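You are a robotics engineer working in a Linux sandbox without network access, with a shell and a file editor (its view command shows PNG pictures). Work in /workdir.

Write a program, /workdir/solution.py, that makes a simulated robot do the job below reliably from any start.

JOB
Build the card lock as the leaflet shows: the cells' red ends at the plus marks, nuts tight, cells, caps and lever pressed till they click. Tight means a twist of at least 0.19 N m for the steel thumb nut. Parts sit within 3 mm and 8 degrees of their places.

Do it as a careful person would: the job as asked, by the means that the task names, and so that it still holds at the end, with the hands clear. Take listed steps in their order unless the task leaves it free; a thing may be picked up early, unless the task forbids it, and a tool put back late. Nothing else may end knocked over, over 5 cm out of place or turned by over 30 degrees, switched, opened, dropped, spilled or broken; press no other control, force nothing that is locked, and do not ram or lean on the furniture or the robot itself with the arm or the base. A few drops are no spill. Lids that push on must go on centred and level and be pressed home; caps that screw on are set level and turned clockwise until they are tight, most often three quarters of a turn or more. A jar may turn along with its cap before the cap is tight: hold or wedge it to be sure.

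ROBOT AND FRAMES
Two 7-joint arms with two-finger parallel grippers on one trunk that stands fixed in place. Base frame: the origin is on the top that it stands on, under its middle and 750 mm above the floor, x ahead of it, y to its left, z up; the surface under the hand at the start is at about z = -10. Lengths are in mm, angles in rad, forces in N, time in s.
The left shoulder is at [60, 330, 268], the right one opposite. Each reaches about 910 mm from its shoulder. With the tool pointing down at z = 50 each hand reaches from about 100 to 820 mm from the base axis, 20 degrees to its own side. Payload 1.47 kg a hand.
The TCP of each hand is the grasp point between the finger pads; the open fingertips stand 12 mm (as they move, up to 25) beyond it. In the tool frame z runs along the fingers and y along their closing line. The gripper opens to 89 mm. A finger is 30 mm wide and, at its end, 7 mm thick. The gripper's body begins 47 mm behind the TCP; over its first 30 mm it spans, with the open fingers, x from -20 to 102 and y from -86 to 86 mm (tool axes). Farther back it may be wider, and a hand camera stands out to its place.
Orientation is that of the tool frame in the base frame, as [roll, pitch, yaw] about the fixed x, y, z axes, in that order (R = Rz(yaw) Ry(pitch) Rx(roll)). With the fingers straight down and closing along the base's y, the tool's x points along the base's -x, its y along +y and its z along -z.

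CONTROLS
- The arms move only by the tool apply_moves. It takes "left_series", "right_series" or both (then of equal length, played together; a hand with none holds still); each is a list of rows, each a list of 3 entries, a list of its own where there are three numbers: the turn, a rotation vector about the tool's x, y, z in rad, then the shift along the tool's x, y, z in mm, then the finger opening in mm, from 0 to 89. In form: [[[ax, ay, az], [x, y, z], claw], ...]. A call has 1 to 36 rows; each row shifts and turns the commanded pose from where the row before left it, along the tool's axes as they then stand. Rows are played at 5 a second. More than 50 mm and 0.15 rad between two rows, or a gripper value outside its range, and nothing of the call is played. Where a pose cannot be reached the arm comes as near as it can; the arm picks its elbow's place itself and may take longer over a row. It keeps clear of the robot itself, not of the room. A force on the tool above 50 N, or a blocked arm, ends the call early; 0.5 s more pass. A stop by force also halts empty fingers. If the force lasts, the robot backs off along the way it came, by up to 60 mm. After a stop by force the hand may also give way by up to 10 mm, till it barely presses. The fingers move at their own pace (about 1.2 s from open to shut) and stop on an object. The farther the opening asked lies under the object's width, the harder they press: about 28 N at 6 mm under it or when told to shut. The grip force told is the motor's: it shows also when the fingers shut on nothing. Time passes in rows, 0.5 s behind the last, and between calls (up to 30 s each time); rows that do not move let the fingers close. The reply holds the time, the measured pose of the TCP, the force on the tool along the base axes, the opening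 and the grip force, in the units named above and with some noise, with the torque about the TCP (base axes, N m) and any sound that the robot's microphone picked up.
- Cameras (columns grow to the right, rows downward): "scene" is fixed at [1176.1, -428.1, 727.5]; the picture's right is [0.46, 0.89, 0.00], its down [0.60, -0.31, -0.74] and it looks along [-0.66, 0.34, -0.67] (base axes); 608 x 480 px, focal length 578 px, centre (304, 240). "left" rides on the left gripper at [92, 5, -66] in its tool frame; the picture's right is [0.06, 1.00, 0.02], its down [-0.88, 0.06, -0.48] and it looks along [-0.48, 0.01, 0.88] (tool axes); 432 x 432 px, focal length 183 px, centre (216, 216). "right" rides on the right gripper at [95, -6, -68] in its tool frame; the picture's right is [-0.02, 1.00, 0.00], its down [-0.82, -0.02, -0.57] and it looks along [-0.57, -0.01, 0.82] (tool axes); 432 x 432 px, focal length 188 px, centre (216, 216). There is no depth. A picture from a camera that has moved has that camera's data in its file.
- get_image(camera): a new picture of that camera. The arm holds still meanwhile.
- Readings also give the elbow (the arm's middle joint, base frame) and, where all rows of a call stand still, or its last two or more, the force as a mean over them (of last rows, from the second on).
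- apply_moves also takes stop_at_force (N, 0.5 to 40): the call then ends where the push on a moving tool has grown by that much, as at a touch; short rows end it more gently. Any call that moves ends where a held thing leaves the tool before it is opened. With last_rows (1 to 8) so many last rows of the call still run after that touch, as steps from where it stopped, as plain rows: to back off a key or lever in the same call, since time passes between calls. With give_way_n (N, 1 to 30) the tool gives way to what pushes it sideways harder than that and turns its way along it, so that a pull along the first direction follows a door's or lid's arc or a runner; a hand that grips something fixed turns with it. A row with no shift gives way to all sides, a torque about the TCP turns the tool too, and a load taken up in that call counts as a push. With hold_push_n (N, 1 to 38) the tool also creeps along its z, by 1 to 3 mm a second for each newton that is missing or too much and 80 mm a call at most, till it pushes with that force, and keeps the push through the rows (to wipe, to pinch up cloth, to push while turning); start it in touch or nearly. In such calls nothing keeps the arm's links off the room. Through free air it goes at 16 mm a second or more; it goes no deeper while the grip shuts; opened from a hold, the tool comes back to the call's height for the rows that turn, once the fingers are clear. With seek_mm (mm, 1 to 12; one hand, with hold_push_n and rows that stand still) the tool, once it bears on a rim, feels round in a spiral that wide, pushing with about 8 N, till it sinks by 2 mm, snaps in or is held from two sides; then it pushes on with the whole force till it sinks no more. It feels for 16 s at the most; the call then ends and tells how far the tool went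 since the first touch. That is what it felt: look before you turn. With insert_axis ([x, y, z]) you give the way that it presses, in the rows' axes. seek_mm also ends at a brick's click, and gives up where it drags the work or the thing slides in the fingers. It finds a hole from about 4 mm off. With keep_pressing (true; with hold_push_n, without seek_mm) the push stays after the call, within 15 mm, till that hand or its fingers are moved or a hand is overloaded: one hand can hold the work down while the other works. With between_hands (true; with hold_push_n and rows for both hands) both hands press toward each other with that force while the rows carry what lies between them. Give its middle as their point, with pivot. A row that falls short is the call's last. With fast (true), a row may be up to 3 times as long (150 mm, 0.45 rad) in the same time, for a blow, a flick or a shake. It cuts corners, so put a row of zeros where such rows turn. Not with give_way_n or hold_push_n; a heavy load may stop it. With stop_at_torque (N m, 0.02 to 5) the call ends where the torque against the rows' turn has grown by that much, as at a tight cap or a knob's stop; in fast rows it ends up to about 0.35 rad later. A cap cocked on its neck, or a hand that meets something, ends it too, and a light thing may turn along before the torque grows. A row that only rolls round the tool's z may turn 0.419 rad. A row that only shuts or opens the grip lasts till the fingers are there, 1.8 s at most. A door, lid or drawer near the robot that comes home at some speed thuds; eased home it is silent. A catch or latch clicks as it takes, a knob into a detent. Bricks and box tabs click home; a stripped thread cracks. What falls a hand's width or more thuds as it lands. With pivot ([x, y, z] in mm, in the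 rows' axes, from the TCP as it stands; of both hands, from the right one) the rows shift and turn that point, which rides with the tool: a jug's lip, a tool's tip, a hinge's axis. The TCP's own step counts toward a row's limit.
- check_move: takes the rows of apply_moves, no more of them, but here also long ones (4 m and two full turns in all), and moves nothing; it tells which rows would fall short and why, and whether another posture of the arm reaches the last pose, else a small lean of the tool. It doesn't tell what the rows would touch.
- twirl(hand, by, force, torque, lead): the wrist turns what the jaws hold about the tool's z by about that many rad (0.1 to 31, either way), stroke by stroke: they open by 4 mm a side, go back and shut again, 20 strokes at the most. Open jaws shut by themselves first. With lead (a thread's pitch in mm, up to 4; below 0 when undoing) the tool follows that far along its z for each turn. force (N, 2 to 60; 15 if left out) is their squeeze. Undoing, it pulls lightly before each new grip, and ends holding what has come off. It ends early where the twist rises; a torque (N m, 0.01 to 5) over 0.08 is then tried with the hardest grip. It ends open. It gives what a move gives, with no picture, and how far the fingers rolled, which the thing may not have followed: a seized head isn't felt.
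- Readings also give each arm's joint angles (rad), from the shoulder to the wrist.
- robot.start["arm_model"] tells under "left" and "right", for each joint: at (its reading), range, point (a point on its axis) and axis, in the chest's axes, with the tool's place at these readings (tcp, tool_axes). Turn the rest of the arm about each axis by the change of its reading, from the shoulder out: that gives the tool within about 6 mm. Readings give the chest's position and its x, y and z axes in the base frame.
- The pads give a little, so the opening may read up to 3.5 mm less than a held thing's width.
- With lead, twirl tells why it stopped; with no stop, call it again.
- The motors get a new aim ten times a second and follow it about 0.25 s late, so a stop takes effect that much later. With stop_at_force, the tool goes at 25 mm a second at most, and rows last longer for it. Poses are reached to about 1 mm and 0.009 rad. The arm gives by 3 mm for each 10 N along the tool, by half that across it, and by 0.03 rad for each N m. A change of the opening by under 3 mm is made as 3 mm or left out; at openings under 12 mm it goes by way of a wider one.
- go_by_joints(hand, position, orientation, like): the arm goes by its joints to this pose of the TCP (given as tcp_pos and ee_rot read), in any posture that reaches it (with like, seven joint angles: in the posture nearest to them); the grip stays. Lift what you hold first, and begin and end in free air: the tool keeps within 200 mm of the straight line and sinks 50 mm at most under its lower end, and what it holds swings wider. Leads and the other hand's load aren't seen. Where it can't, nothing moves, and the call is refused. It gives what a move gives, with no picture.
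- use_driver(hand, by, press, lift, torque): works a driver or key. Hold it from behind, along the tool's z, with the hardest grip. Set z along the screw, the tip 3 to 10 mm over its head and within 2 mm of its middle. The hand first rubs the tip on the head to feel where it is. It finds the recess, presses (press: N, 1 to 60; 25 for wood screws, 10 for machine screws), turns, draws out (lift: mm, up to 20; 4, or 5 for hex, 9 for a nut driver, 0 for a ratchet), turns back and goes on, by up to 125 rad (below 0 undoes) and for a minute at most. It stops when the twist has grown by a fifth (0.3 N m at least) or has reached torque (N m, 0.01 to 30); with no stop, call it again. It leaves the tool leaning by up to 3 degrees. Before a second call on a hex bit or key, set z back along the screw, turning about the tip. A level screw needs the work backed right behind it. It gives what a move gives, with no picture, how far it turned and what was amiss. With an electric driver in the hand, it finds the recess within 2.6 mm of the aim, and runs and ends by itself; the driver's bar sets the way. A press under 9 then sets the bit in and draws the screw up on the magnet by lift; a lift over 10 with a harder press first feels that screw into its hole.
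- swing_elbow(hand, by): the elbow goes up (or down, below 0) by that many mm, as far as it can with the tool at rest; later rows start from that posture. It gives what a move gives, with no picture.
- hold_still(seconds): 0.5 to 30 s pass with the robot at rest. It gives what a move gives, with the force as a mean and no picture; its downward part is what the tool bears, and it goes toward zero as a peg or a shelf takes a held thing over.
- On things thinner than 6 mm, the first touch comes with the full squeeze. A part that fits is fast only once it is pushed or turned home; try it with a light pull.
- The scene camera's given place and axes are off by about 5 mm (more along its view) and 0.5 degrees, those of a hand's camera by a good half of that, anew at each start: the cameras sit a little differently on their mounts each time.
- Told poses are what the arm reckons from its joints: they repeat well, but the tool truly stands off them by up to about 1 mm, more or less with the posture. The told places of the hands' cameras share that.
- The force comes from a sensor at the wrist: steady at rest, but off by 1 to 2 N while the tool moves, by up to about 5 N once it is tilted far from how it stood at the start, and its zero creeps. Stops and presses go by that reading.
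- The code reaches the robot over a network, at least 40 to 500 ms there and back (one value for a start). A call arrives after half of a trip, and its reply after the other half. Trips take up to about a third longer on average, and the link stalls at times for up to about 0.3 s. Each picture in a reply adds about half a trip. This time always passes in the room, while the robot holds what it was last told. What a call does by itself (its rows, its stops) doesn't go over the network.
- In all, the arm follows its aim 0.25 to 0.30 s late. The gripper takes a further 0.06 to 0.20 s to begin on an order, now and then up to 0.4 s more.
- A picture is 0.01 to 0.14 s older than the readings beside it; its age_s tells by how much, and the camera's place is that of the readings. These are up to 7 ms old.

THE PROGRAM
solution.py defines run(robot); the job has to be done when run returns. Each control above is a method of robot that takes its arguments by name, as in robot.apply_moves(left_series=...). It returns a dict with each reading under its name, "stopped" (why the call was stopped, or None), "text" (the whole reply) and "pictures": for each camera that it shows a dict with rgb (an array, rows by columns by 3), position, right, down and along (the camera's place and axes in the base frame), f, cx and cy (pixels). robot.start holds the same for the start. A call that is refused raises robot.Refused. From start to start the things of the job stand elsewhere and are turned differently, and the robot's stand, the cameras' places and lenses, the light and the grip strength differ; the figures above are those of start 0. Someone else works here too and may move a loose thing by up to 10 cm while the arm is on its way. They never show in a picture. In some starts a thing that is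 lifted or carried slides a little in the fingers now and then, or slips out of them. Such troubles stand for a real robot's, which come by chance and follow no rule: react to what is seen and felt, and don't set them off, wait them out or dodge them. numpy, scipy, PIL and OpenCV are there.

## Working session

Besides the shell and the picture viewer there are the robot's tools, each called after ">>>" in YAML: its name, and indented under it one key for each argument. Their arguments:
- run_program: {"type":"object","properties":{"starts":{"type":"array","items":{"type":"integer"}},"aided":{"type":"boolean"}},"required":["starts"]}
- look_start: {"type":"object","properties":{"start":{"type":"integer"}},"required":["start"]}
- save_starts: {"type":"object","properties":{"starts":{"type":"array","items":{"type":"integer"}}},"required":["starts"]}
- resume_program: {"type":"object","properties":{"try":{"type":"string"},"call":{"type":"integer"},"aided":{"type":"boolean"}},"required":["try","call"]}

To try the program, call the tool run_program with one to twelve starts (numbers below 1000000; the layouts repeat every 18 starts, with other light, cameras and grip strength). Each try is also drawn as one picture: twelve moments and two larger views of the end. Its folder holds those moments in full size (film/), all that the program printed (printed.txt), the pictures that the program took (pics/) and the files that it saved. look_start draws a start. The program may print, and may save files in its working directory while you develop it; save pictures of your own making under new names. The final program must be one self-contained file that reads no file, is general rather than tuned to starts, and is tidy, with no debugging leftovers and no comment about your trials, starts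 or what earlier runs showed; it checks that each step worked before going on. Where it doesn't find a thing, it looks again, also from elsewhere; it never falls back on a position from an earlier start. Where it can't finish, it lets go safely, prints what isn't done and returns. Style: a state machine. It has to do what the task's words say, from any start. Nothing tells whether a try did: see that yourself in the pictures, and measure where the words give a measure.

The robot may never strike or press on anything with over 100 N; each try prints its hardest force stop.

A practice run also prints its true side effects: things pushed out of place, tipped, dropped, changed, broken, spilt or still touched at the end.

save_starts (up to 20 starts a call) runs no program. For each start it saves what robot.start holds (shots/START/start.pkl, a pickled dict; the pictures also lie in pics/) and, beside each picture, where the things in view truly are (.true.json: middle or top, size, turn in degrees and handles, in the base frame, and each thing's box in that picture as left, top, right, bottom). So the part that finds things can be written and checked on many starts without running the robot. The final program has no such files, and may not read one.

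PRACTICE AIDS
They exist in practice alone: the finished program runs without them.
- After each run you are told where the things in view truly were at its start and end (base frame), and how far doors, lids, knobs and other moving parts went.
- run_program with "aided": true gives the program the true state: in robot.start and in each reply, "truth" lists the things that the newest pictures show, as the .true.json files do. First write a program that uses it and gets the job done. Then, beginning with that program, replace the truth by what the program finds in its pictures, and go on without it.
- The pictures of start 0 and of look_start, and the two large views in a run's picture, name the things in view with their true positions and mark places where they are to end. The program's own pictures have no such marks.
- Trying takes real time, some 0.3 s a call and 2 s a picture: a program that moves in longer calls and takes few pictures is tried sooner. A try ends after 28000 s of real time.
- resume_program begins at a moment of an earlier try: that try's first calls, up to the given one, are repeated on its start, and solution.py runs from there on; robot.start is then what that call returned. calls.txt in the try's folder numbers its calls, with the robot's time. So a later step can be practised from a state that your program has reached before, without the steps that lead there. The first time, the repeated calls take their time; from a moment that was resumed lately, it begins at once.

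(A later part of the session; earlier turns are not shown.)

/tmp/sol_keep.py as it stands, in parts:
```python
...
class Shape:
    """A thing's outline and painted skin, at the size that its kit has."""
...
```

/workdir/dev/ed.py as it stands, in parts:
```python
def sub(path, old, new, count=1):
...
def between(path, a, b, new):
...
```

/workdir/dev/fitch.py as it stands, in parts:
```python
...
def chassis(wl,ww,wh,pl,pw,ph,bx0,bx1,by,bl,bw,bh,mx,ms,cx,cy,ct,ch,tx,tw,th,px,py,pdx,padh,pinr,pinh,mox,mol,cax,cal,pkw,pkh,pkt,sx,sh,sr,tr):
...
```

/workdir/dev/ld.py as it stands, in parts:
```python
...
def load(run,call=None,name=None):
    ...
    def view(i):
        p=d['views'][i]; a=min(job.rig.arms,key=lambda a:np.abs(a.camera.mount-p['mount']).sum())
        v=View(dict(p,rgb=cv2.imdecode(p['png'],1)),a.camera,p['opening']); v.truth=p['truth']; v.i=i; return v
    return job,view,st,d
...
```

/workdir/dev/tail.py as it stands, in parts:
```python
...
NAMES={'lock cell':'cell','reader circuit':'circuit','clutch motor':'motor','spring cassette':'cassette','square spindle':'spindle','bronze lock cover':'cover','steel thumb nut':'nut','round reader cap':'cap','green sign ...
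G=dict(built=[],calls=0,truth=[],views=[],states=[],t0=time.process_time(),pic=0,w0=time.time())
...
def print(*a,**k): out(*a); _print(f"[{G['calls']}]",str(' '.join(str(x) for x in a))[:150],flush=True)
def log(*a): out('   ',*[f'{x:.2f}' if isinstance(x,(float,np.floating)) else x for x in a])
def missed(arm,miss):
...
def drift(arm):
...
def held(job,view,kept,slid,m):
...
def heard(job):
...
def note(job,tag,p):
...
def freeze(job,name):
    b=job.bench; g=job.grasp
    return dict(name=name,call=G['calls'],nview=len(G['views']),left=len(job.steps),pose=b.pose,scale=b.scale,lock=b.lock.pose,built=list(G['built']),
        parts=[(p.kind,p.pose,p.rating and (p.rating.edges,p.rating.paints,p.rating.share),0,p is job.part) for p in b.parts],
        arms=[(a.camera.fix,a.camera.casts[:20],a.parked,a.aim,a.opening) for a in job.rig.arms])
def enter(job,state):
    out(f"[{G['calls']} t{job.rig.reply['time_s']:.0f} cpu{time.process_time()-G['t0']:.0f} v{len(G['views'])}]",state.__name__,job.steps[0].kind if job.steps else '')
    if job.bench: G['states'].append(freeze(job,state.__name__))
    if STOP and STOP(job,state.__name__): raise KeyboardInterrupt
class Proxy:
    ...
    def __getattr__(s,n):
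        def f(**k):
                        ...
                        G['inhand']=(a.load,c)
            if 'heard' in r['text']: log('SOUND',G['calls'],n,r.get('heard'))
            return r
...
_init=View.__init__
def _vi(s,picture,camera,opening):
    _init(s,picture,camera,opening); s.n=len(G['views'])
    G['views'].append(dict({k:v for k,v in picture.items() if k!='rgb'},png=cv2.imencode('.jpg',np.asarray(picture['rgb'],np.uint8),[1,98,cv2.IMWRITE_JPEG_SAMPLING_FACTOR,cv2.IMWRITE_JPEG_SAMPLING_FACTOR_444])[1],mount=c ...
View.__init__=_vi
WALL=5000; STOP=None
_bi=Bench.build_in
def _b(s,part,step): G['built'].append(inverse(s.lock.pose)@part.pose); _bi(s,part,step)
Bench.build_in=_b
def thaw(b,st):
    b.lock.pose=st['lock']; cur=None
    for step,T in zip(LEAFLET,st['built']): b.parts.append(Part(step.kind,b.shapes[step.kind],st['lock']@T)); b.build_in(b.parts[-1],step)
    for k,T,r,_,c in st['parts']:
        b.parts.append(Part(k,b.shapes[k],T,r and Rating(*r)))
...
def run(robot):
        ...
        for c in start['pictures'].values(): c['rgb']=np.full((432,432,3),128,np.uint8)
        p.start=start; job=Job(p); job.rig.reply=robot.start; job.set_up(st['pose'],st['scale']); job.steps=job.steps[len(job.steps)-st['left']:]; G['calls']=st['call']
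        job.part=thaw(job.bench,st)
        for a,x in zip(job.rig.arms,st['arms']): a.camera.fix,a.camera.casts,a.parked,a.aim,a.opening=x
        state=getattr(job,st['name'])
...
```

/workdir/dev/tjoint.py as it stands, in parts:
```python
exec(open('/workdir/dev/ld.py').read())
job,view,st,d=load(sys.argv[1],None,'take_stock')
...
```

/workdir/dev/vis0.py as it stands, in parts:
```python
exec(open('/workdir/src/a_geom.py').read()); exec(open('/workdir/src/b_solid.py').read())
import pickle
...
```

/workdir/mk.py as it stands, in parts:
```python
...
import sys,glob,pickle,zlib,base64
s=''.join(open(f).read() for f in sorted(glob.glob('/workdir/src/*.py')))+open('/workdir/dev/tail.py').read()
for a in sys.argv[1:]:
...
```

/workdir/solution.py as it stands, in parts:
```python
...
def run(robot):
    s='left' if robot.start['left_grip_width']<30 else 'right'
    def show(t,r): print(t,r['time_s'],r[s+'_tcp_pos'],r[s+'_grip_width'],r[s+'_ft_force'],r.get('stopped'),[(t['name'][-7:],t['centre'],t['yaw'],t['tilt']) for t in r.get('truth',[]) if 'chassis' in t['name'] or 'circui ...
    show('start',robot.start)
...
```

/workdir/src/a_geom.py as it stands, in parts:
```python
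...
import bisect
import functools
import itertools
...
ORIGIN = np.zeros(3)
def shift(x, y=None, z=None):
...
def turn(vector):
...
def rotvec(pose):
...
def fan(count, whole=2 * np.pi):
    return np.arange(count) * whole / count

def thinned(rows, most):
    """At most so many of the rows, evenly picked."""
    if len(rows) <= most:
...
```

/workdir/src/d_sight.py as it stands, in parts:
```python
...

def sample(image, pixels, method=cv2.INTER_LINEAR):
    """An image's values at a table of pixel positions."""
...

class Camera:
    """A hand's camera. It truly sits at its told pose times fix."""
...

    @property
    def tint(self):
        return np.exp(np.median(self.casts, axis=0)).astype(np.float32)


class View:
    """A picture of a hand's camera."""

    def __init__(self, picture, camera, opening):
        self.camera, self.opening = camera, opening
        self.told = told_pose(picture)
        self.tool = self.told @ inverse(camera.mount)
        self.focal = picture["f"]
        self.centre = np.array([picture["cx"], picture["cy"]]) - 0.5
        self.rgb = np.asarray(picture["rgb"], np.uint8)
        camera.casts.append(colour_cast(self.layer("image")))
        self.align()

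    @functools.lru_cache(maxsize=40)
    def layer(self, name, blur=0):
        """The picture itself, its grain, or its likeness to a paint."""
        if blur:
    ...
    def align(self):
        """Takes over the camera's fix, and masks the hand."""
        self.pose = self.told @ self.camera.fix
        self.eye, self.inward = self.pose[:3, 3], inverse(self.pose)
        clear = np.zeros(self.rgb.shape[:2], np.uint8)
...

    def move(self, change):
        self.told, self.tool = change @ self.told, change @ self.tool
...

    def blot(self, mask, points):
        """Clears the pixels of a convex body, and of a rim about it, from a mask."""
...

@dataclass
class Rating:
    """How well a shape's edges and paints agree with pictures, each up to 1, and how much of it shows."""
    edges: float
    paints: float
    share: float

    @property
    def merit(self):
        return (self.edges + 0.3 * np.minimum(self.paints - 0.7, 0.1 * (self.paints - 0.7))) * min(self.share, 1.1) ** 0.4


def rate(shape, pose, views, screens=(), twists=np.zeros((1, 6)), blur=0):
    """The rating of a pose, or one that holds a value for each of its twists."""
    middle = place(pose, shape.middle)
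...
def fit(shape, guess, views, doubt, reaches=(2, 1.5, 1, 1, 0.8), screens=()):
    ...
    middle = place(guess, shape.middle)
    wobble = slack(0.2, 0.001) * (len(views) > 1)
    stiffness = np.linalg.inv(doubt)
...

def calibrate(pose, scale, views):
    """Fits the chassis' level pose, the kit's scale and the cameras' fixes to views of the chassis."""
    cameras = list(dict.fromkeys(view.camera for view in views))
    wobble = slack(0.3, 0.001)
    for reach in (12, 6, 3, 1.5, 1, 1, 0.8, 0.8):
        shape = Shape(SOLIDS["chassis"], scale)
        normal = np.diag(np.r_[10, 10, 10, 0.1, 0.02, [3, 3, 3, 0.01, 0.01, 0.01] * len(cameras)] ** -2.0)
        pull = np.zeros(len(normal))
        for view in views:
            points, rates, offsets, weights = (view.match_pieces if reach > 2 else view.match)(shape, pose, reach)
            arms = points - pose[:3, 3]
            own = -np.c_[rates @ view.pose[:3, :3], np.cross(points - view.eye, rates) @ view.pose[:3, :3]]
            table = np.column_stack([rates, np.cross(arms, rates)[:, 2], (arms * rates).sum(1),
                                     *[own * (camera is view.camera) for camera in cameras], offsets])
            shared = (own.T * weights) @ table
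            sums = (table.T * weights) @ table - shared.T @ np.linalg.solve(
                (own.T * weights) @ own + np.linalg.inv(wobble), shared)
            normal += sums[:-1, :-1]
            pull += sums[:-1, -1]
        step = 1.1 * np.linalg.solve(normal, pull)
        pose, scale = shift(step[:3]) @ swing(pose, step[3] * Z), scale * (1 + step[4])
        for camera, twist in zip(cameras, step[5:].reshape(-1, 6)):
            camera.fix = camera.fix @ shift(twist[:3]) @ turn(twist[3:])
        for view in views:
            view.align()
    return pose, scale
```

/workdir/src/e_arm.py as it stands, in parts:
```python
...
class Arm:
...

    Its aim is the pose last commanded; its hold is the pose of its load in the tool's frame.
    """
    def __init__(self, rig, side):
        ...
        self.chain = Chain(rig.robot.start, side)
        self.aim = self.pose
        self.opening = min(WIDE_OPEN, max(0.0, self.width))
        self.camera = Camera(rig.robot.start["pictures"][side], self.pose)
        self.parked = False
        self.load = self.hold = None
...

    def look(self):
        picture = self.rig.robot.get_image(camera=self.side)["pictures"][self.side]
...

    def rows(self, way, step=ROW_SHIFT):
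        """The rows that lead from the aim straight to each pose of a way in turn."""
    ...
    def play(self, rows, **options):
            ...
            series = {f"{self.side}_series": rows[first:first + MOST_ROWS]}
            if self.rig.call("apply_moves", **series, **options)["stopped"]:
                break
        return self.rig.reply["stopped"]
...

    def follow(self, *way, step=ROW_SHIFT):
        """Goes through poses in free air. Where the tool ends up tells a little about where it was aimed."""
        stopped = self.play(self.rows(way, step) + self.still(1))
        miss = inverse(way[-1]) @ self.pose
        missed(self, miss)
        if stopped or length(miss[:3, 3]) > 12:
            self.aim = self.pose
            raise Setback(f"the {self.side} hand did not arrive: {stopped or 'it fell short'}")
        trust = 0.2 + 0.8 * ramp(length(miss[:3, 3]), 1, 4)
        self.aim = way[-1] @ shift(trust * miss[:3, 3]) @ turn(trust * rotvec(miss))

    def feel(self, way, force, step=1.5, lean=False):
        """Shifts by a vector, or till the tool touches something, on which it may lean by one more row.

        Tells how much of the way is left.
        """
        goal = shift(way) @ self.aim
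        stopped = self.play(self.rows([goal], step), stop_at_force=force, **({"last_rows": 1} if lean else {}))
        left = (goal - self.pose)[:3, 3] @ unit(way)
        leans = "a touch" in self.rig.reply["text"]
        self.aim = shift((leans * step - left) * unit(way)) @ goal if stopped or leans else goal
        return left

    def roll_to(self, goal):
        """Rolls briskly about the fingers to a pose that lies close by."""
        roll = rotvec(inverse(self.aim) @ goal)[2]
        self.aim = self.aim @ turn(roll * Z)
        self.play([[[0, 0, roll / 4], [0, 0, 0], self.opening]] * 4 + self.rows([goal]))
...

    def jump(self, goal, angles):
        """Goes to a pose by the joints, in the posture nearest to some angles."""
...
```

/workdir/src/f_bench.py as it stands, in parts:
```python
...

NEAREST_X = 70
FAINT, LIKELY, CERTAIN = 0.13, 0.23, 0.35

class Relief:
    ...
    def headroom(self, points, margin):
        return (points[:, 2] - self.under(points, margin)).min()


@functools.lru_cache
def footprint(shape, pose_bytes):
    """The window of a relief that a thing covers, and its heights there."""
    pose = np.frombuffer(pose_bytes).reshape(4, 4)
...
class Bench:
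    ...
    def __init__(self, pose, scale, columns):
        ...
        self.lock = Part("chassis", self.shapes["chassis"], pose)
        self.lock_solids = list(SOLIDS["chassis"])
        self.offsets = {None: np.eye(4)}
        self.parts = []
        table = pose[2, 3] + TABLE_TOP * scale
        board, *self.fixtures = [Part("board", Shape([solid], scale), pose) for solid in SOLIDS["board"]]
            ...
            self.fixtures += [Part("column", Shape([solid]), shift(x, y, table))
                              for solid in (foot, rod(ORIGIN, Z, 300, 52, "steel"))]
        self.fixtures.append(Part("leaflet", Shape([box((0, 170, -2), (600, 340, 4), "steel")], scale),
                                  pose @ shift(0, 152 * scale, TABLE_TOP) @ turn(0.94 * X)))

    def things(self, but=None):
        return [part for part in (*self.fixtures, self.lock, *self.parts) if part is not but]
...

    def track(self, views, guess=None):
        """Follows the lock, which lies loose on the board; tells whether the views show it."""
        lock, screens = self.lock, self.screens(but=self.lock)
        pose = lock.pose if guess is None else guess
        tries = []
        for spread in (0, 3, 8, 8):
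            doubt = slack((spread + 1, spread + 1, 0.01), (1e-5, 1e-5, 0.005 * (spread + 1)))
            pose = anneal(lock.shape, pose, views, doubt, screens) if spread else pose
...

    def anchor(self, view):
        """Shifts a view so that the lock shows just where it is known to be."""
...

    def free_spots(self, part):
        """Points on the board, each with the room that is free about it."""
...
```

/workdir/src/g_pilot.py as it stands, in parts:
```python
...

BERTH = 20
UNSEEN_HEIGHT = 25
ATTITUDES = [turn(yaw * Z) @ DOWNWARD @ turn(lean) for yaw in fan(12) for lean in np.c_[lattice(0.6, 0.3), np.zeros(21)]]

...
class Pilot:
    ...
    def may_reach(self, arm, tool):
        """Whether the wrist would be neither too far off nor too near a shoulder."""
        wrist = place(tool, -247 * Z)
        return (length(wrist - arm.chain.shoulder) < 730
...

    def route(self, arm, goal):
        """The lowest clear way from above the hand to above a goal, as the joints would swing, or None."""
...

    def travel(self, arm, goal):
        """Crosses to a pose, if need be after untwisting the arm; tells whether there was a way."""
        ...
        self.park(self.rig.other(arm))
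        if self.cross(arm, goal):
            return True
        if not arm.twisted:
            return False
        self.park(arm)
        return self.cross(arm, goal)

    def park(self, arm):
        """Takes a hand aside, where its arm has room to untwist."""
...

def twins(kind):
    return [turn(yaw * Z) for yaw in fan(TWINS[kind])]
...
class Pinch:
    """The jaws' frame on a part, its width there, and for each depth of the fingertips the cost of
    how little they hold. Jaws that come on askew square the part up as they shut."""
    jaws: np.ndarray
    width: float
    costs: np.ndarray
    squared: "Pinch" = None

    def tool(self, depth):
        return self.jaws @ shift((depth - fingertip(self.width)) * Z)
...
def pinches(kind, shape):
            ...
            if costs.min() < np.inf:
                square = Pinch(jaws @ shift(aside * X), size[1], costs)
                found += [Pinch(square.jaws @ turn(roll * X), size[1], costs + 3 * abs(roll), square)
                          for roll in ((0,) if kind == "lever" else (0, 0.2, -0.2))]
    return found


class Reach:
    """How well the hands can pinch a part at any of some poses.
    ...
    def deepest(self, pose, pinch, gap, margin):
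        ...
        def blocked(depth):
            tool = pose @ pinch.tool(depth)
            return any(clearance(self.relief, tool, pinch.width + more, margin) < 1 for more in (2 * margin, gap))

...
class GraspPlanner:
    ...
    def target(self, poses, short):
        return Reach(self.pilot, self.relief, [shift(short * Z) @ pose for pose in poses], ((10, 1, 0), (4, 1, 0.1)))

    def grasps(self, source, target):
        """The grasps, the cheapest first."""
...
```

>>> resume_program:
  try: "017_start13"
  call: 391
  aided: true

```text
start 13: the program ran to its end; ended at 619 s after 4 calls; force stops 0; side effects: none; picture: runs/021_start13/film.png
truly, at the start (base frame, mm): spring cassette middle [492.0, -235.0, 18.0], turned -3.0 degrees; square spindle middle [468.0, -311.0, 34.0], turned -28.0 degrees; clutch motor middle [489.0, -79.0, 20.0], turned 95.0 degrees; reader circuit middle [373.0, -357.0, 13.0], turned -135.0 degrees; bronze lock cover middle [188.0, -163.0, 19.0], turned -93.0 degrees; lock cell middle [485.0, 259.0, 17.0], turned 79.0 degrees; lock cell middle [452.0, 195.0, 17.0], turned -87.0 degrees; lock cell middle [395.0, 248.0, 17.0], turned 97.0 degrees; lock cell middle [413.0, 188.0, 17.0], turned -84.0 degrees; steel thumb nut middle [359.0, 324.0, 10.0], turned 39.0 degrees; steel thumb nut middle [363.0, 203.0, 17.0], turned 29.0 degrees; round reader cap middle [296.0, 347.0, 6.0], turned 57.0 degrees; green signal lens middle [283.0, 149.0, 17.0], turned 114.0 degrees; door lever middle [288.0, -269.0, 20.0], turned 154.0 degrees; lock chassis middle [408.0, -11.0, 46.0], turned -88.0 degrees; card lock board middle [366.0, -13.0, 17.0], turned -88.0 degrees
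truly, at the end (base frame, mm): spring cassette middle [492.0, -235.0, 18.0], turned -3.0 degrees; square spindle middle [468.0, -311.0, 34.0], turned -28.0 degrees; clutch motor middle [405.0, -71.0, 54.0], turned -88.0 degrees; reader circuit middle [405.0, -31.0, 52.0], turned -86.0 degrees; bronze lock cover middle [188.0, -163.0, 19.0], turned -93.0 degrees; lock cell middle [413.0, 25.0, 49.0], turned -86.0 degrees; lock cell middle [409.0, 77.0, 49.0], turned -85.0 degrees; lock cell middle [384.0, 75.0, 49.0], turned -85.0 degrees; lock cell middle [388.0, 23.0, 49.0], turned -86.0 degrees; steel thumb nut middle [359.0, 324.0, 10.0], turned 39.0 degrees; steel thumb nut middle [362.0, 203.0, 17.0], turned 30.0 degrees; round reader cap middle [296.0, 347.0, 6.0], turned 57.0 degrees; green signal lens middle [282.0, 149.0, 17.0], turned 114.0 degrees; door lever middle [288.0, -270.0, 20.0], turned 154.0 degrees; lock chassis middle [403.0, -13.0, 46.0], turned -86.0 degrees; card lock board middle [366.0, -13.0, 17.0], turned -88.0 degrees
start 615.7 [404.0, -70.5, 75.7] 14.8 [0.4, -0.5, 2.3] None [('chassis', [403.0, -13.0, 46.0], -86.0, 0), ('k board', [366.0, -13.0, 17.0], -88.0, 0)]
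open 617.0 [403.6, -70.8, 75.1] 24.9 [-0.8, -1.2, 1.0] None [('chassis', [403.0, -13.0, 46.0], -86.0, 0), ('k board', [366.0, -13.0, 17.0], -88.0, 0)]
up 619.0 [404.4, -70.3, 111.0] 24.9 [-0.2, 0.2, 0.0] None [('circuit', [405.0, -31.0, 52.0], -86.0, 0), ('chassis', [403.0, -13.0, 46.0], -86.0, 0), ('k board', [366.0, -13.0, 17.0], -88.0, 0)]
```

```bash
cd /workdir && cat > /tmp/e.py <<'E'
exec(open('/workdir/dev/ed.py').read())
S='src/d_sight.py'
between(S,'class Camera:','    @functools.lru_cache(maxsize=40)','''def bend(joints, offsets):
    """How an arm's end moves when its joints, each a point and an axis, turn by small offsets."""
    points, axes = joints
    return shift(offsets @ np.cross(points, axes)) @ turn(offsets @ axes)


class Camera:
    """A hand's camera. It stands off its told mount by fix, and its arm's joints off their readings by offsets."""

    def __init__(self, picture, tool):
        self.mount = inverse(tool) @ told_pose(picture)
        self.fix, self.offsets = np.eye(4), np.zeros(7)
        self.casts = []

    @property
    def tint(self):
        return np.exp(np.median(self.casts, axis=0)).astype(np.float32)


class View:
    """A picture of a hand's camera."""

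    def __init__(self, picture, camera, opening, joints):
        self.camera, self.opening, self.joints = camera, opening, joints
        self.told = told_pose(picture)
        self.focal = picture["f"]
        self.centre = np.array([picture["cx"], picture["cy"]]) - 0.5
        self.rgb = np.asarray(picture["rgb"], np.uint8)
        camera.casts.append(colour_cast(self.layer("image")))
        self.align()

''')
sub(S,'''        """Takes over the camera's fix, and masks the hand."""
        self.pose = self.told @ self.camera.fix
''','''        """Takes over what is known of the camera, and masks the hand."""
        bent = bend(self.joints, self.camera.offsets) @ self.told
        self.pose, self.tool = bent @ self.camera.fix, bent @ inverse(self.camera.mount)
''')
between(S,'    def move(self, change):','    def blot','')
sub(S,'''def sample(image''','''WOBBLE = slack(0.15, 0.0006)


def sample(image''')
sub(S,'wobble = slack(0.2, 0.001) * (len(views) > 1)','wobble = WOBBLE * (len(views) > 1)')
between(S,'def calibrate(',None,'''def calibrate(pose, scale, views):
    """Fits the chassis' level pose, the kit's scale and the cameras' fixes and offsets to views of the chassis."""
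    cameras = list(dict.fromkeys(view.camera for view in views))
    stiffness = np.r_[10, 10, 10, 0.1, 0.04, np.tile(np.repeat([3, 0.01, 0.004], [3, 3, 7]), len(cameras))] ** -2.0
    found, guess, usual = np.zeros(len(stiffness)), pose, scale
    for reach in (12, 6, 6, 3, 1.5, 1, 1, 0.8, 0.8, None):
        pose, scale = shift(found[:3]) @ swing(guess, found[3] * Z), usual * (1 + found[4])
        for camera, own in zip(cameras, found[5:].reshape(len(cameras), -1)):
            camera.fix, camera.offsets = shift(own[:3]) @ turn(own[3:6]), own[6:]
        for view in views:
            view.align()
        if reach is None:
            return pose, scale
        shape = Shape(SOLIDS["chassis"], scale)
        normal, pull = np.diag(stiffness), -stiffness * found
        for view in views:
            points, rates, offsets, weights = (view.match_pieces if reach > 2 else view.match)(shape, pose, reach)
            arms = points - pose[:3, 3]
            eye = -np.c_[rates @ view.pose[:3, :3], np.cross(points - view.eye, rates) @ view.pose[:3, :3]]
            own = np.column_stack([eye, *[np.cross(pivot - points, rates) @ axis for pivot, axis in zip(*view.joints)]])
            table = np.column_stack([rates, np.cross(arms, rates)[:, 2], (arms * rates).sum(1),
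                                     *[own * (camera is view.camera) for camera in cameras], offsets])
            shared = (eye.T * weights) @ table
            sums = (table.T * weights) @ table - shared.T @ np.linalg.solve(
                (eye.T * weights) @ eye + np.linalg.inv(WOBBLE), shared)
            normal += sums[:-1, :-1]
            pull += sums[:-1, -1]
        found = found + 1.1 * np.linalg.solve(normal, pull)

''')

A='src/e_arm.py'
sub(A,'''        self.aim = self.pose
        self.opening = min(WIDE_OPEN, max(0.0, self.width))
        self.camera = Camera(rig.robot.start["pictures"][side], self.pose)
''','''        self.command = self.told
        self.opening = min(WIDE_OPEN, max(0.0, self.width))
        self.camera = Camera(rig.robot.start["pictures"][side], self.told)
''')
sub(A,'''    Its aim is the pose last commanded; its hold is the pose of its load in the tool's frame.''','''    Its pose and its aim are where the told pose and the command truly lie. Its hold is the pose of
    its load in the tool's frame.''')
between(A,'''    @property
    def pose(self):''','''    @property
    def width''','''    @property
    def told(self):
        return shift(self.reading("tcp_pos")) @ turn(Rotation.from_euler("xyz", self.reading("ee_rot")).as_rotvec())

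    @property
    def joints(self):
        return self.chain.forward(self.reading("joint angles"))[1:]

    @property
    def pose(self):
        return bend(self.joints, self.camera.offsets) @ self.told

    @property
    def aim(self):
        return bend(self.joints, self.camera.offsets) @ self.command

    @aim.setter
    def aim(self, pose):
        self.command = inverse(bend(self.joints, self.camera.offsets)) @ pose

''')
between(A,'    def look(self):','    def rows(','''    def view(self, reply):
        return View(reply["pictures"][self.side], self.camera, self.width, self.joints)

    def look(self):
        return self.view(self.rig.robot.get_image(camera=self.side))

''')
between(A,'    def follow(self','    def roll_to','''    def follow(self, *way, step=ROW_SHIFT):
        """Goes through poses in free air. Where the tool ends up tells a little about where it was aimed."""
        rows, self.aim = self.rows(way, step), way[-1]
        stopped = self.play(rows + self.still(1))
        miss = inverse(self.command) @ self.told
        missed(self, miss)
        if stopped or length(miss[:3, 3]) > 12:
            self.command = self.told
            raise Setback(f"the {self.side} hand did not arrive: {stopped or 'it fell short'}")
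        trust = 0.2 + 0.8 * ramp(length(miss[:3, 3]), 1, 4)
        self.command = self.command @ shift(trust * miss[:3, 3]) @ turn(trust * rotvec(miss))

    def feel(self, way, force, step=1.5, lean=False):
        """Shifts by a vector, or till the tool touches something, on which it may lean by one more row.

        Tells how much of the way is left.
        """
        goal = shift(way) @ self.aim
        rows, self.aim = self.rows([goal], step), goal
        stopped = self.play(rows, stop_at_force=force, **({"last_rows": 1} if lean else {}))
        left = (goal - self.pose)[:3, 3] @ unit(way)
        leans = "a touch" in self.rig.reply["text"]
        if stopped or leans:
            self.aim = shift((leans * step - left) * unit(way)) @ self.aim
        return left

''')
sub(A,'''            if self.rig.call("apply_moves", **series, **options)["stopped"]:
                break''','''            reply = self.rig.call("apply_moves", **series, **options)
            if reply["stopped"] or "a touch" in reply["text"]:
                break''')
sub(A,'''    def jump(self''','''    def untwist(self):
        """Swings the elbow back to the top if it has strayed."""
        if self.twisted:
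            with contextlib.suppress(self.rig.robot.Refused):
                self.rig.call("swing_elbow", hand=self.side, by=200)

    def jump(self''')
sub('src/a_geom.py','import functools','import contextlib\nimport functools')
sub('src/a_geom.py','whole / count\n\ndef','whole / count\n\n\ndef')

B='src/f_bench.py'
sub(B,'NEAREST_X = 70\n','NEAREST_X, BERTH, TALL = 70, 20, 80\n')
sub(B,'''        return (points[:, 2] - self.under(points, margin)).min()
''','''        return (points[:, 2] - self.under(points, margin)).min()

    def safe_headroom(self, points):
        """The headroom with a wide berth about all things but the tall ones, which are passed by their side."""
        return max(self.headroom(points, BERTH), self.headroom(points, 3) - TALL)
''')
sub(B,'''        self.lock_solids = list(SOLIDS["chassis"])
        self.offsets = {None: np.eye(4)}
        self.parts = []
''','''        self.parts, self.built, self.turned_beds = [], {}, []
''')
sub(B,'rod(ORIGIN, Z, 300, 52, "steel")','rod(ORIGIN, Z, 600, 52, "steel")')
between(B,'        self.fixtures.append(Part("leaflet"','    def things','''        foot = pose @ shift(0, 152 * scale, TABLE_TOP)
        self.fixtures += [Part("leaflet", Shape([box((0, 170, -2), (600, 340, 4), "steel")]), foot @ turn(0.94 * X)),
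                          Part("leaflet", Shape([box((0, 140, 137), (600, 130, 274), "steel")]), foot)]

''')
between(B,'    def track(self','        tries = []','''    def track(self, views, guess=None):
        """Follows the lock, which lies loose on the board; tells whether the views agree with where it then is."""
        lock, screens = self.lock, self.screens(but=self.lock)
        pose = lock.pose if guess is None else guess
        if rate(lock.shape, pose, views, screens).share < 0.08:
            return guess is None
''')
between(B,'    def anchor(self','    def free_spots','''    def read_plus_marks(self, views):
        """Notes the beds whose plus mark lies toward the chassis' -x."""
        for step in LEAFLET[:len(BEDS)]:
            marks = [(step.seat[0] + sign * along, step.seat[1], BED_TOP) for sign in SIGNS for along in (7, 9, 11)]
            marks = place(self.pose, np.multiply(marks, self.scale))
            reds = sum(sample(view.layer("red"), view.project(marks)[None])[0] * view.shows(marks).all() for view in views)
            log("plus", reds)
            if reds[:3].sum() > reds[3:].sum():
                self.turned_beds.append(step)

    def seat(self, step):
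        """The pose of a step's part once it is built in. A seat in a host stands as far off as the host does."""
        spot = np.multiply(step.seat, self.scale)
        for host, pose in self.built.items():
            if host.kind == step.host:
                unturned = swing(pose, -rotvec(pose)[2] * pose[:3, 2])
                spot[:2] = place(unturned, spot - np.multiply(host.seat, self.scale) + 15 * Z)[:2]
        return self.lock.pose @ shift(spot) @ turn(HALF * (step in self.turned_beds) * Z)

    def build_in(self, part, step):
        """From now on the part counts as a piece of the lock."""
        self.built[step] = inverse(self.lock.pose) @ part.pose
        self.parts.remove(part)
        self.reshape()

    def drop_strays(self, views):
        """Parts that the views do not show in their seats count as loose again."""
        pieces = {step: (self.shapes[step.kind], self.lock.pose @ pose) for step, pose in self.built.items()}
        for step, piece in pieces.items():
            others = [other for other in pieces.values() if other is not piece]
            rating = rate(*piece, views, [(self.shapes["chassis"], self.lock.pose), *others])
            if not step.fastening and rating.share > 0.3: log("piece", step.kind, rating)
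            if not step.fastening and rating.share > 0.4 and rating.edges < FAINT:
                self.parts.append(Part(step.kind, *piece, rating))
                del self.built[step]
                self.reshape()

    def reshape(self):
        solids = SOLIDS["chassis"]
        for step, pose in self.built.items():
            shape, nominal = self.shapes[step.kind], shift((1 / self.scale - 1) * pose[:3, 3]) @ pose
            solids = [solid for solid in solids if shape.gap(place(inverse(pose), solid.edges * self.scale)).max() > 1]
            solids += [solid.moved(nominal) for solid in SOLIDS[step.kind]]
        self.lock.shape = Shape(solids, self.scale)

''')

P='src/g_pilot.py'
sub(P,'BERTH = 20\nUNSEEN_HEIGHT = 25\n','UNSEEN_HEIGHT, CEILING = 25, 420\nWRIST = -247 * Z\n')
sub(P,'place(tool, -247 * Z)','place(tool, WRIST)')
between(P,'    def route(self','    def travel(','''    def courses(self, arm, goal):
        """Ways from the hand to a goal that heed the joints but not the things: with the wrist going straight,
        as the joints would swing, and by way of a spot where there is room to turn."""
        first = arm.chain.solve(arm.aim, 0)
        sweep = arm.chain.sweep(arm.reading("joint angles") if first is None else first, arm.chain.solve(goal))
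        sweep = [arm.aim, *sweep[1:-1], goal]
        start, end = place(arm.aim, WRIST), place(goal, WRIST)
        roomy = np.array([360, arm.chain.shoulder[1] / 3, (start[2] + end[2]) / 2])

        def strung(tools, a, b):
            return [shift(spot - place(tool, WRIST)) @ tool for tool, spot in zip(tools, np.linspace(a, b, len(tools)))]

        def slide(tool, a, b):
            return strung([tool] * (int(length(b - a) / ROW_SHIFT) + 2), a, b)

        yield strung(sweep, start, end)
        yield sweep
        yield slide(arm.aim, start, roomy) + strung(sweep[1:-1], roomy, roomy) + slide(goal, roomy, end)

    def routes(self, arm, goal):
        """The courses, each raised to an arch on which the hand and its load pass over all things."""
        relief = self.bench.relief(but=arm.load, floor=UNSEEN_HEIGHT)
        body = np.vstack(hand_points(round(arm.width)))[::2]
        if arm.load:
            body = np.vstack([body, place(arm.hold, thinned(arm.load.shape.hull, 400))])
        for course in self.courses(arm, goal):
            needs = [tool[2, 3] + max(0, 12 - relief.safe_headroom(place(tool, body))) for tool in course]
            needs = ndimage.maximum_filter1d(needs, 3)
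            levels = np.minimum(np.maximum.accumulate(needs), np.maximum.accumulate(needs[::-1])[::-1])
            if levels.max() < CEILING:
                yield [raised(tool, level) for tool, level in zip(course, levels)]
            else: log("course blocked", np.flatnonzero(needs > CEILING), len(needs))

    def cross(self, arm, goal):
        """Goes up, across and down to a pose; tells whether there was a way."""
        for way in self.routes(arm, goal):
            if arm.reaches(*way, goal):
                arm.parked = False
                for leg, step in ((way[:1], 30), (way[1:], ROW_SHIFT), ([goal], 12)):
                    if rows_needed(arm.aim, leg[-1]) > 0.04:
                        arm.follow(*leg, step=step)
                        arm.untwist()
                drift(arm)
                return True
        return False

''')
between(P,'''        if self.cross(arm, goal):
            return True
        if not arm.twisted''','    def park','''        if self.cross(arm, goal):
            return True
        if abs(arm.reading("joint angles")[2]) < 1.2:
            return False
        self.park(arm)
        return self.cross(arm, goal)

''')
# grasps
between(P,'@dataclass\nclass Grasp:','def twins','''@dataclass
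class Grasp:
    """A way to take a part from a start to a goal, with the tool's pose on it and the jaws' openings."""
    cost: float
    arm: Arm
    tool: np.ndarray
    width: float
    opening: float
    release: float
    start: np.ndarray
    goal: np.ndarray


''')
between(P,'''    """The jaws' frame on a part''','    def tool(self, depth)','''    """The jaws' frame on a part, its width there, and for each depth of the fingertips the cost of
    how little they hold. Jaws that come on askew leave it open just how they hold the part."""
    jaws: np.ndarray
    width: float
    costs: np.ndarray
    askew: bool

''')
between(P,'                square = Pinch(','    return found\n\n\nclass Reach','''                found += [Pinch(jaws @ shift(aside * X) @ turn(roll * X), size[1], costs + 4 * abs(roll), roll != 0)
                          for roll in ((0,) if kind == "lever" else (0, 0.2, -0.2))]
''')
sub(P,'pinch.width + more, margin) < 1 for more in (2 * margin, gap))','''pinch.width + more, margin) < min(margin, 2)
                       for more in (2 * margin, gap))''')
sub(P,'''        return Reach(self.pilot, self.relief, [shift(short * Z) @ pose for pose in poses], ((10, 1, 0), (4, 1, 0.1)))''','''        return Reach(self.pilot, self.relief, [shift(short * Z) @ pose for pose in poses],
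                     ((8, 2, 0), (4, 2, 0.1), (4, 1, 0.4)))''')
between(P,'    def grasps(self, source',None,'''    def grasps(self, source, target, exact=True):
        """The grasps, the cheapest first."""
        bounds = {}
        for pinch in pinches(self.part.kind, self.part.shape):
            tilts = source.least_tilt(pinch), target.least_tilt(pinch)
            if max(tilts) < MOST_TILT and not (exact and pinch.askew):
                bounds[pinch] = 2 * tilts[0] + 3 * tilts[1] + pinch.costs.min()
        found = []
        for pinch in sorted(bounds, key=bounds.get):
            if len(found) > 3 and bounds[pinch] > min(grasp.cost for grasp in found):
                break
            if not all(reach.options(pinch) for reach in sorted((target, source), key=lambda reach: len(reach.poses))):
                continue
            picks, puts = source.options(pinch), target.options(pinch)
            for arm in (arm for arm in picks if arm in puts):
                costs = [bite + pick[0] + 1.5 * put[0] for bite, pick, put in zip(pinch.costs, picks[arm], puts[arm])]
                n = np.argmin(costs)
                if costs[n] < np.inf:
                    (_, start, opening), (_, goal, release) = picks[arm][n], puts[arm][n]
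                    found.append(Grasp(costs[n], arm, pinch.tool(DEPTHS[n]), pinch.width, opening, release,
                                       source.poses[start], target.poses[goal]))
        return sorted(found, key=lambda grasp: grasp.cost)

''')
E
python /tmp/e.py && cat > src/h_job.py <<'E'

# ---------------------------------------------------------------------------
# The job
# ---------------------------------------------------------------------------

USUAL_SCALE = 0.96
SEARCH_ORDER = (("cover", "circuit", "cassette", "cap", "cell", "motor", "lens"), ("lever", "nut", "spindle"))
MOST_SETBACKS, MOST_STATES, MOST_HOPS, MOST_STROKES = 5, 60, 22, 40
STROKE, TIGHT = 1.4, 0.27
PUSHES = (14, 22, 30, 38)


def settled(part):
    """The part's pose; a cell's is rolled so that its z points up."""
    if part.kind != "cell":
        return part.pose
    axis = part.pose[:3, 0]
    side = unit(np.cross(Z, axis))
    return frame(axis, side, np.cross(axis, side), part.pose[:3, 3])


def leaning(pose):
    return np.arccos(np.clip(pose[2, 2], -1, 1))


class Hunch:
    """Where a seat may lie, off from where it was seen: shifts along x and y, and turns about z."""

    def __init__(self, span):
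        dice = np.random.default_rng(0)
        self.spots = dice.normal(size=(1500, 3)) * (1.5, 1.5, 0.008)
        self.spots[0] = 0
        self.metric = np.array([1, 1, span])
        self.weights = 1 / (1 + (length(self.spots[:, :2]) / 0.8) ** 2)
        self.fits = np.array([self.near(spot) for spot in self.spots])

    def near(self, spot):
        return np.exp(-(length((self.spots - spot) * self.metric) / 0.7) ** 4)

    def best_after_miss(self, spot):
        self.weights *= 1 - 0.85 * self.near(spot)
        return self.spots[np.argmax(self.fits @ self.weights)]


class Job:
    """A state machine: each state is a method that returns the next one."""

    def __init__(self, robot):
        self.rig = Rig(robot)
        self.views = [arm.view(robot.start) for arm in self.rig.arms]
        self.bench = self.pilot = self.part = self.grasp = None
        self.suspects = []
        self.calibrated = self.direct = self.tight = False
        self.tally = collections.defaultdict(collections.Counter)

    def run(self, state=None):
        state = state or self.find_chassis
        while self.steps and self.tally[self.step]["states"] < MOST_STATES and self.setbacks <= MOST_SETBACKS:
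            self.tally[self.step]["states"] += 1
            enter(self, state)
            try:
                state = state()
            except (Setback, self.rig.robot.Refused) as setback:
                print(f"Setback: {setback}.")
                self.tally[self.step]["setbacks"] += 1
                state = self.recover
        self.withdraw()

    # ----- What the states share

    @property
    def steps(self):
        return [step for step in LEAFLET if not (self.bench and step in self.bench.built)]

    @property
    def step(self):
        return self.steps[0]

    @property
    def setbacks(self):
        return self.tally[self.step]["setbacks"]

    @property
    def arm(self):
        return self.grasp.arm

    @property
    def fast(self):
        return {None: True, "click": self.rig.clicks > 0, "thread": self.tight}[self.step.fastening]

    def seats(self):
        return [self.bench.seat(self.step) @ twin for twin in twins(self.step.kind)]

    def seat_like(self, pose):
        return max(self.seats(), key=lambda seat: seat[:3, 0] @ pose[:3, 0])

    @property
    def goal(self):
        """The one of the seats for which the grasp was chosen."""
        return self.seat_like(self.grasp.goal)

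    def follow_lock(self, views):
        if not self.bench.track(views):
            raise Setback("the lock is not where it was")

    # ----- Finding the things

    def set_up(self, pose, scale):
        columns = [arm.chain.shoulder[:2] for arm in self.rig.arms] + [(0, 0)]
        self.bench = Bench(pose, scale, columns)
        self.pilot = Pilot(self.rig, self.bench)

    def overview(self, height):
        """Views that show each spot of the board, and of the table about it, twice from near by."""
        bench, views = self.bench, []
        middle = place(bench.pose, -70 * Y)
        spots = place(bench.pose, [(x, y, 15) for n, x in enumerate(range(-385, 386, 110))
                                   for y in range(-290, 151, 110)[::SIGNS[(n + self.setbacks) % 2]]])
        for arm in sorted(self.rig.arms, key=lambda arm: arm.parked):
            nearer = length(spots - arm.chain.shoulder) <= length(spots - self.rig.other(arm).chain.shoulder)
            for spot in spots[nearer & (spots[:, 0] > NEAREST_X + 40)]:
                if sum(length(view.eye - spot) < 1.45 * height for view in nearest_views(views, spot, (), 2)) < 2:
                    tries = (self.pilot.watch([arm], spot + inward * unit(middle - spot), Z, height, 0.35)
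                             for inward in (40, 100, 160))
                    views += itertools.islice(filter(None, tries), 1)
        return views

    def find_chassis(self):
        if self.setbacks:
            tries = (self.pilot.watch([arm], np.array([x, share * arm.chain.shoulder[1], 0]), Z, 400 - 20 * self.setbacks)
                     for arm in self.rig.arms for x, share in ((300, 0.2), (300, 0.8), (450, 0.8), (450, 0.2)))
            self.views = list(filter(None, tries)) or self.views
        plan = Plan(self.views, (450, 0), 450, Relief(2.0), [])
        pose = next(plan.sightings(Shape(SOLIDS["chassis"], USUAL_SCALE), RESTS["chassis"][0]), None)
        if pose is None:
            raise Setback("no chassis is seen")
        self.set_up(pose, USUAL_SCALE)
        return self.measure_chassis

    def measure_chassis(self):
        """Looks at the chassis in many postures, which also tells how the cameras and joints stand off."""
        shape, pose, views = self.bench.lock.shape, self.bench.pose, []
        middle = place(pose, PLATE_TOP * Z)
        for arm in self.rig.arms:
            heading = np.arctan2(*(middle - arm.chain.shoulder)[1::-1])
            for yaw, slant, lean in ((-0.5, 0.35, 0), (-1.8, 0, 0.4), (-3.1, 0.6, -0.3), (-4.5, 0.3, 0), (-5.7, 0, 0.4)):
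                eye = middle + 200 * bearing(heading + yaw + np.pi, slant)
                attitude = turn((heading + yaw) * Z) @ DOWNWARD @ turn(lean * Y)
                if self.pilot.travel(arm, shift(eye) @ attitude @ shift(-arm.camera.mount[:3, 3])):
                    views.append(arm.look())
        for doubt in (slack((5, 5, 6), (1e-4, 1e-4, 0.03)), slack(2, (1e-4, 1e-4, 0.01))):
            pose = anneal(shape, pose, views[::2], doubt)
        if len(views) < 4:
            raise Setback("the hands do not get over the chassis")
        self.set_up(*calibrate(pose, USUAL_SCALE, views))
        shape, scale = self.bench.lock.shape, self.bench.scale
        pose = max((self.bench.pose @ turn(yaw * Z) for yaw in fan(2)), key=lambda pose: rate(shape, pose, views).edges)
        log("chassis", pose[:3, 3], scale, len(views), rate(shape, pose, views), rate(shape, pose @ turn(HALF * Z), views))
        if rate(shape, pose, views).edges < LIKELY:
            raise Setback("the chassis is not where it seemed to be")
        self.set_up(pose, scale)
        self.views = views + self.overview(190)
        self.set_up(*calibrate(pose, scale, self.views))
        self.bench.read_plus_marks(views)
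        log("chassis", self.bench.pose[:3, 3], self.bench.scale, rate(self.bench.lock.shape, self.bench.pose, views), *[arm.camera.offsets * 1000 for arm in self.rig.arms])
        self.calibrated = True
        return self.take_stock

    def survey(self):
        bench = self.bench
        self.views = self.overview((160, 190, 140)[self.setbacks % 3])
        if not (bench.track(nearest_views(self.views, bench.lock.middle, (), 5)) or bench.refind(self.views)):
            raise Setback("the lock is not seen")
        bench.drop_strays(nearest_views(self.views, bench.lock.middle, (), 5))
        return self.take_stock

    def take_stock(self):
        bench = self.bench
        before, bench.parts = bench.parts, []
        self.suspects = list(before)
        for kinds in SEARCH_ORDER:
            plan = bench.plan(self.views)
            for kind in kinds:
                wanted = sum(step.kind == kind for step in self.steps)
                hints = [part.pose for part in before if part.kind == kind]
                for part in bench.search(kind, plan, hints=hints) if wanted else ():
                    if wanted and part.rating.merit > LIKELY and bench.vacant(part.shape, part.pose):
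                        bench.parts.append(part)
                        note(self, "found", part)
                        wanted -= 1
                    else:
                        self.suspects.append(part)
        if self.setbacks:
            self.suspects += bench.search(self.step.kind, bench.plan(self.views, bench.lock.middle, 190, on_lock=True))
        return self.locate

    def locate(self):
        """Takes a close look at what is most likely the next part."""
        bench, kind = self.bench, self.step.kind
        self.suspects = [part for part in self.suspects if part.rating.merit > FAINT and bench.vacant(part.shape, part.pose)]
        guesses = [part for part in bench.parts + self.suspects if part.kind == kind]
        if not guesses:
            raise Setback(f"no {kind} is seen")
        seat = place(bench.seat(self.step), bench.shapes[kind].middle)
        guess = max(guesses, key=lambda part: (part is self.part, length(part.middle - seat) < 25, part.rating.merit))
        views = self.pilot.circle(self.pilot.nearest_arms(guess.middle), guess.middle, 120 + 0.7 * guess.shape.radius,
                                  bench.screens(but=guess))
        bench.parts = [part for part in bench.parts if part is not guess]
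        self.suspects = [part for part in self.suspects if part.kind != kind or length(part.middle - guess.middle) > 60]
        for reach, on_lock in ((20, False), (130, False), (80, True)):
            found = bench.search(kind, bench.plan(views, guess.middle, guess.shape.radius + reach, on_lock), 4, [guess.pose])
            for part in found[:1]:
                note(self, f"close {reach}", part)
                moved = length(part.middle - guess.middle)
                if part.rating.merit > CERTAIN - 0.03 * self.setbacks:
                    bench.parts = [other for other in bench.parts if length(other.middle - part.middle) > 8] + [part]
                    self.part = part
                    return self.judge if moved < 30 else self.locate
                if moved > 40 and part.rating.merit > LIKELY:
                    self.suspects.append(part)
        if any(part.kind == kind and part.rating.merit > LIKELY - 0.04 * self.setbacks for part in self.suspects):
            return self.locate
        raise Setback(f"the {kind} is not where it was seen")

    def judge(self):
        """Goes on by how the part lies to its seat."""
        part, step = self.part, self.step
        part.pose = settled(part)
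        off = inverse(self.seat_like(part.pose)) @ part.pose
        askew = leaning(off) if TWINS[step.kind] > 4 else length(rotvec(off))
        if length(off[:3, 3]) < 25: log("SEAT", part.kind, off[:3, 3], askew * 57.3, part.rating, self.fast)
        if not self.fast and length(off[:2, 3]) < 3 and off[2, 3] < step.rim - 1 and askew < 0.2:
            return self.fasten
        if not self.fast or max(length(off[:3, 3]) / 2.7, askew / 0.13) > (2 if step.fastening else 1):
            return self.choose_grasp
        self.bench.build_in(part, step)
        self.rig.clicks, self.tight = 0, False
        return self.locate

    # ----- Taking a part up

    def lying(self, tips):
        """Poses in which the part, tipped in any of some ways, touches the board on a free spot."""
        part, relief = self.part, self.bench.relief(but=self.part)
        spots, room = self.bench.free_spots(part)
        stretch = np.max([np.abs(length((spots - arm.chain.shoulder)[:, :2]) - 460) for arm in self.rig.arms], axis=0)
        spot = spots[np.argmax(np.minimum(room, part.shape.radius + 40) - 0.15 * stretch)]
        poses = (shift(spot) @ turn(yaw * Z) @ turn(tip) @ shift(-part.shape.middle) for tip in tips for yaw in fan(12))
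        poses = (shift((spot[2] - place(pose, part.shape.hull)[:, 2].min()) * Z) @ pose for pose in poses)
        return [pose for pose in poses if relief.headroom(place(pose, part.shape.hull), 3) > -1]

    def stopovers(self, planner, seats):
        """Sets of poses on a free spot that bring the part nearer to being built in, the best first."""
        part = self.part
        if part.kind == "lever":
            poses = self.lying((QUARTER * Y, -QUARTER * Y))
            costs = [min((grasp.cost for grasp in planner.grasps(planner.source(pose), seats)), default=np.inf)
                     for pose in poses]
            log(poses[0][:3, 3] if poses else 0, np.array(costs))
            for more in (0.5, 1.2, 9):
                yield [pose for pose, cost in zip(poses, costs) if cost < min(costs) + more]
            yield self.lying([HALF * Y])
        else:
            yield self.lying([ORIGIN])
            for tip in (0.4, 0.8, 1.15, QUARTER, 2.15):
                if tip < leaning(part.pose) - 0.3:
                    yield self.lying([tip * sign * axis for sign in SIGNS for axis in (X, Y)])
        yield self.lying([rotvec(part.pose)])

    def choose_grasp(self):
        part = self.part
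        planner = GraspPlanner(self.pilot, part)
        source, seats = planner.source(part.pose), planner.target(self.seats(), self.step.short)
        stopovers = (planner.target(poses, 2) for poses in self.stopovers(planner, seats) if poses)
        for target in itertools.chain([seats], stopovers):
            for grasp in planner.grasps(source, target, exact=target is seats)[:6]:
                tool = grasp.start @ grasp.tool
                log("grasp", target is seats, grasp.arm.side, f"{grasp.cost:.2f} tilt {tilt(tool):.2f}/{tilt(grasp.goal @ grasp.tool):.2f}", place(grasp.tool, fingertip(grasp.width) * Z), round(grasp.width), round(grasp.opening - grasp.width), round(grasp.release - grasp.width))
                if self.pilot.travel(grasp.arm, tool @ shift(-40 * Z)) and grasp.arm.reaches(tool):
                    self.grasp, self.direct, part.pose = grasp, target is seats, grasp.start
                    return self.pick
        raise Setback(f"there is no grasp on the {part.kind}")

    def pick(self):
        arm, part, grasp = self.arm, self.part, self.grasp
        screens = self.bench.screens(but=part)
        view = arm.look()
        part.pose = fit(part.shape, part.pose, [view], slack((0.4, 0.4, 0.15), 0.003), screens=screens)
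        log("pregrasp", (part.pose - grasp.start)[:3, 3], rate(part.shape, part.pose, [view], screens))
        if rate(part.shape, part.pose, [view], screens).edges < LIKELY:
            return self.locate
        arm.grip(grasp.opening)
        left = arm.feel((part.pose @ grasp.tool - arm.aim)[:3, 3], 5, step=3)
        if left > 3:
            raise Setback(f"the fingers met something on their way to the {part.kind}")
        arm.grip(0)
        log("left", left, "width", arm.width - grasp.width, arm.reading("grip_force"), arm.reading("ft_force"))
        if not -4.5 < arm.width - grasp.width < 3:
            raise Setback(f"the fingers missed the {part.kind}")
        miss = inverse(arm.pose) @ part.pose @ grasp.tool
        grasp.tool = grasp.tool @ inverse(shift(miss[:3, 3] * (1, 0, 1)) @ turn(rotvec(miss) * Y))
        arm.load, arm.hold = part, inverse(grasp.tool)
        self.rig.clicks, self.tight = 0, False
        arm.follow(shift(20 * Z) @ arm.aim, step=10)
        self.check_hold()
        return self.carry if self.direct else self.set_down

    def holds(self):
        """Whether the part is still between the fingers. If not, it is to be sought below the hand."""
        arm = self.arm
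        if arm.load:
            arm.load.pose = arm.pose @ arm.hold
            if arm.width < self.grasp.width - 5:
                fall = self.bench.relief(but=arm.load).headroom(place(arm.load.pose, arm.load.shape.hull), 0)
                arm.load.pose = shift(-fall * Z) @ arm.load.pose
                arm.load = None
        return bool(arm.load)

    def check_hold(self):
        """Looks how the part sits in the hand, where it may have slid, and gives the view."""
        arm, part = self.arm, self.part
        if not self.holds():
            raise Setback(f"the {part.kind} has left the hand")
        view = arm.look()
        kept = fit(part.shape, view.tool @ inverse(self.grasp.tool), [view], slack(0.4, 0.01, view.tool))
        slide = slack((1, 0.3, 1), (0.01, 0.12, 0.01), view.tool) + slack((0, 0, 4), 0)
        slid = fit(part.shape, anneal(part.shape, kept, [view], slide), [view], slide / 9)
        merits = [rate(part.shape, pose, [view]).edges for pose in (kept, slid)]
        pixels = [view.project(place(pose, part.shape.edges)) for pose in (kept, slid)]
        part.pose = kept
        if merits[1] > merits[0] + 0.12 and length(pixels[1] - pixels[0]).mean() > 1.5:
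            part.pose, self.grasp.tool = slid, inverse(slid) @ view.tool
        held(self, view, kept, slid, merits)
        arm.hold = inverse(view.tool) @ part.pose
        return view

    # ----- Bringing it to its place

    def body_at(self, goal):
        """Points on the load and the fingers when the load has a pose."""
        fingers = place(inverse(self.arm.hold), hand_points(round(self.arm.width))[0])
        return place(goal, np.vstack([self.part.shape.hull, fingers]))

    def hover(self, goal):
        height = 15 - self.bench.relief(but=self.part, floor=UNSEEN_HEIGHT).safe_headroom(self.body_at(goal))
        if not self.pilot.travel(self.arm, shift(height * Z) @ goal @ inverse(self.arm.hold)):
            raise Setback(f"there is no way for the {self.part.kind}")

    def let_go(self):
        arm = self.arm
        self.part.pose = arm.pose @ arm.hold
        arm.grip(self.grasp.release)
        arm.load = None
        arm.follow(shift(1.5 * Z) @ arm.aim, shift(1.5 * Z) @ arm.aim @ shift(-35 * Z), step=9)

    def set_down(self):
        arm, goal = self.arm, self.grasp.goal
        self.hover(goal)
        self.check_hold()
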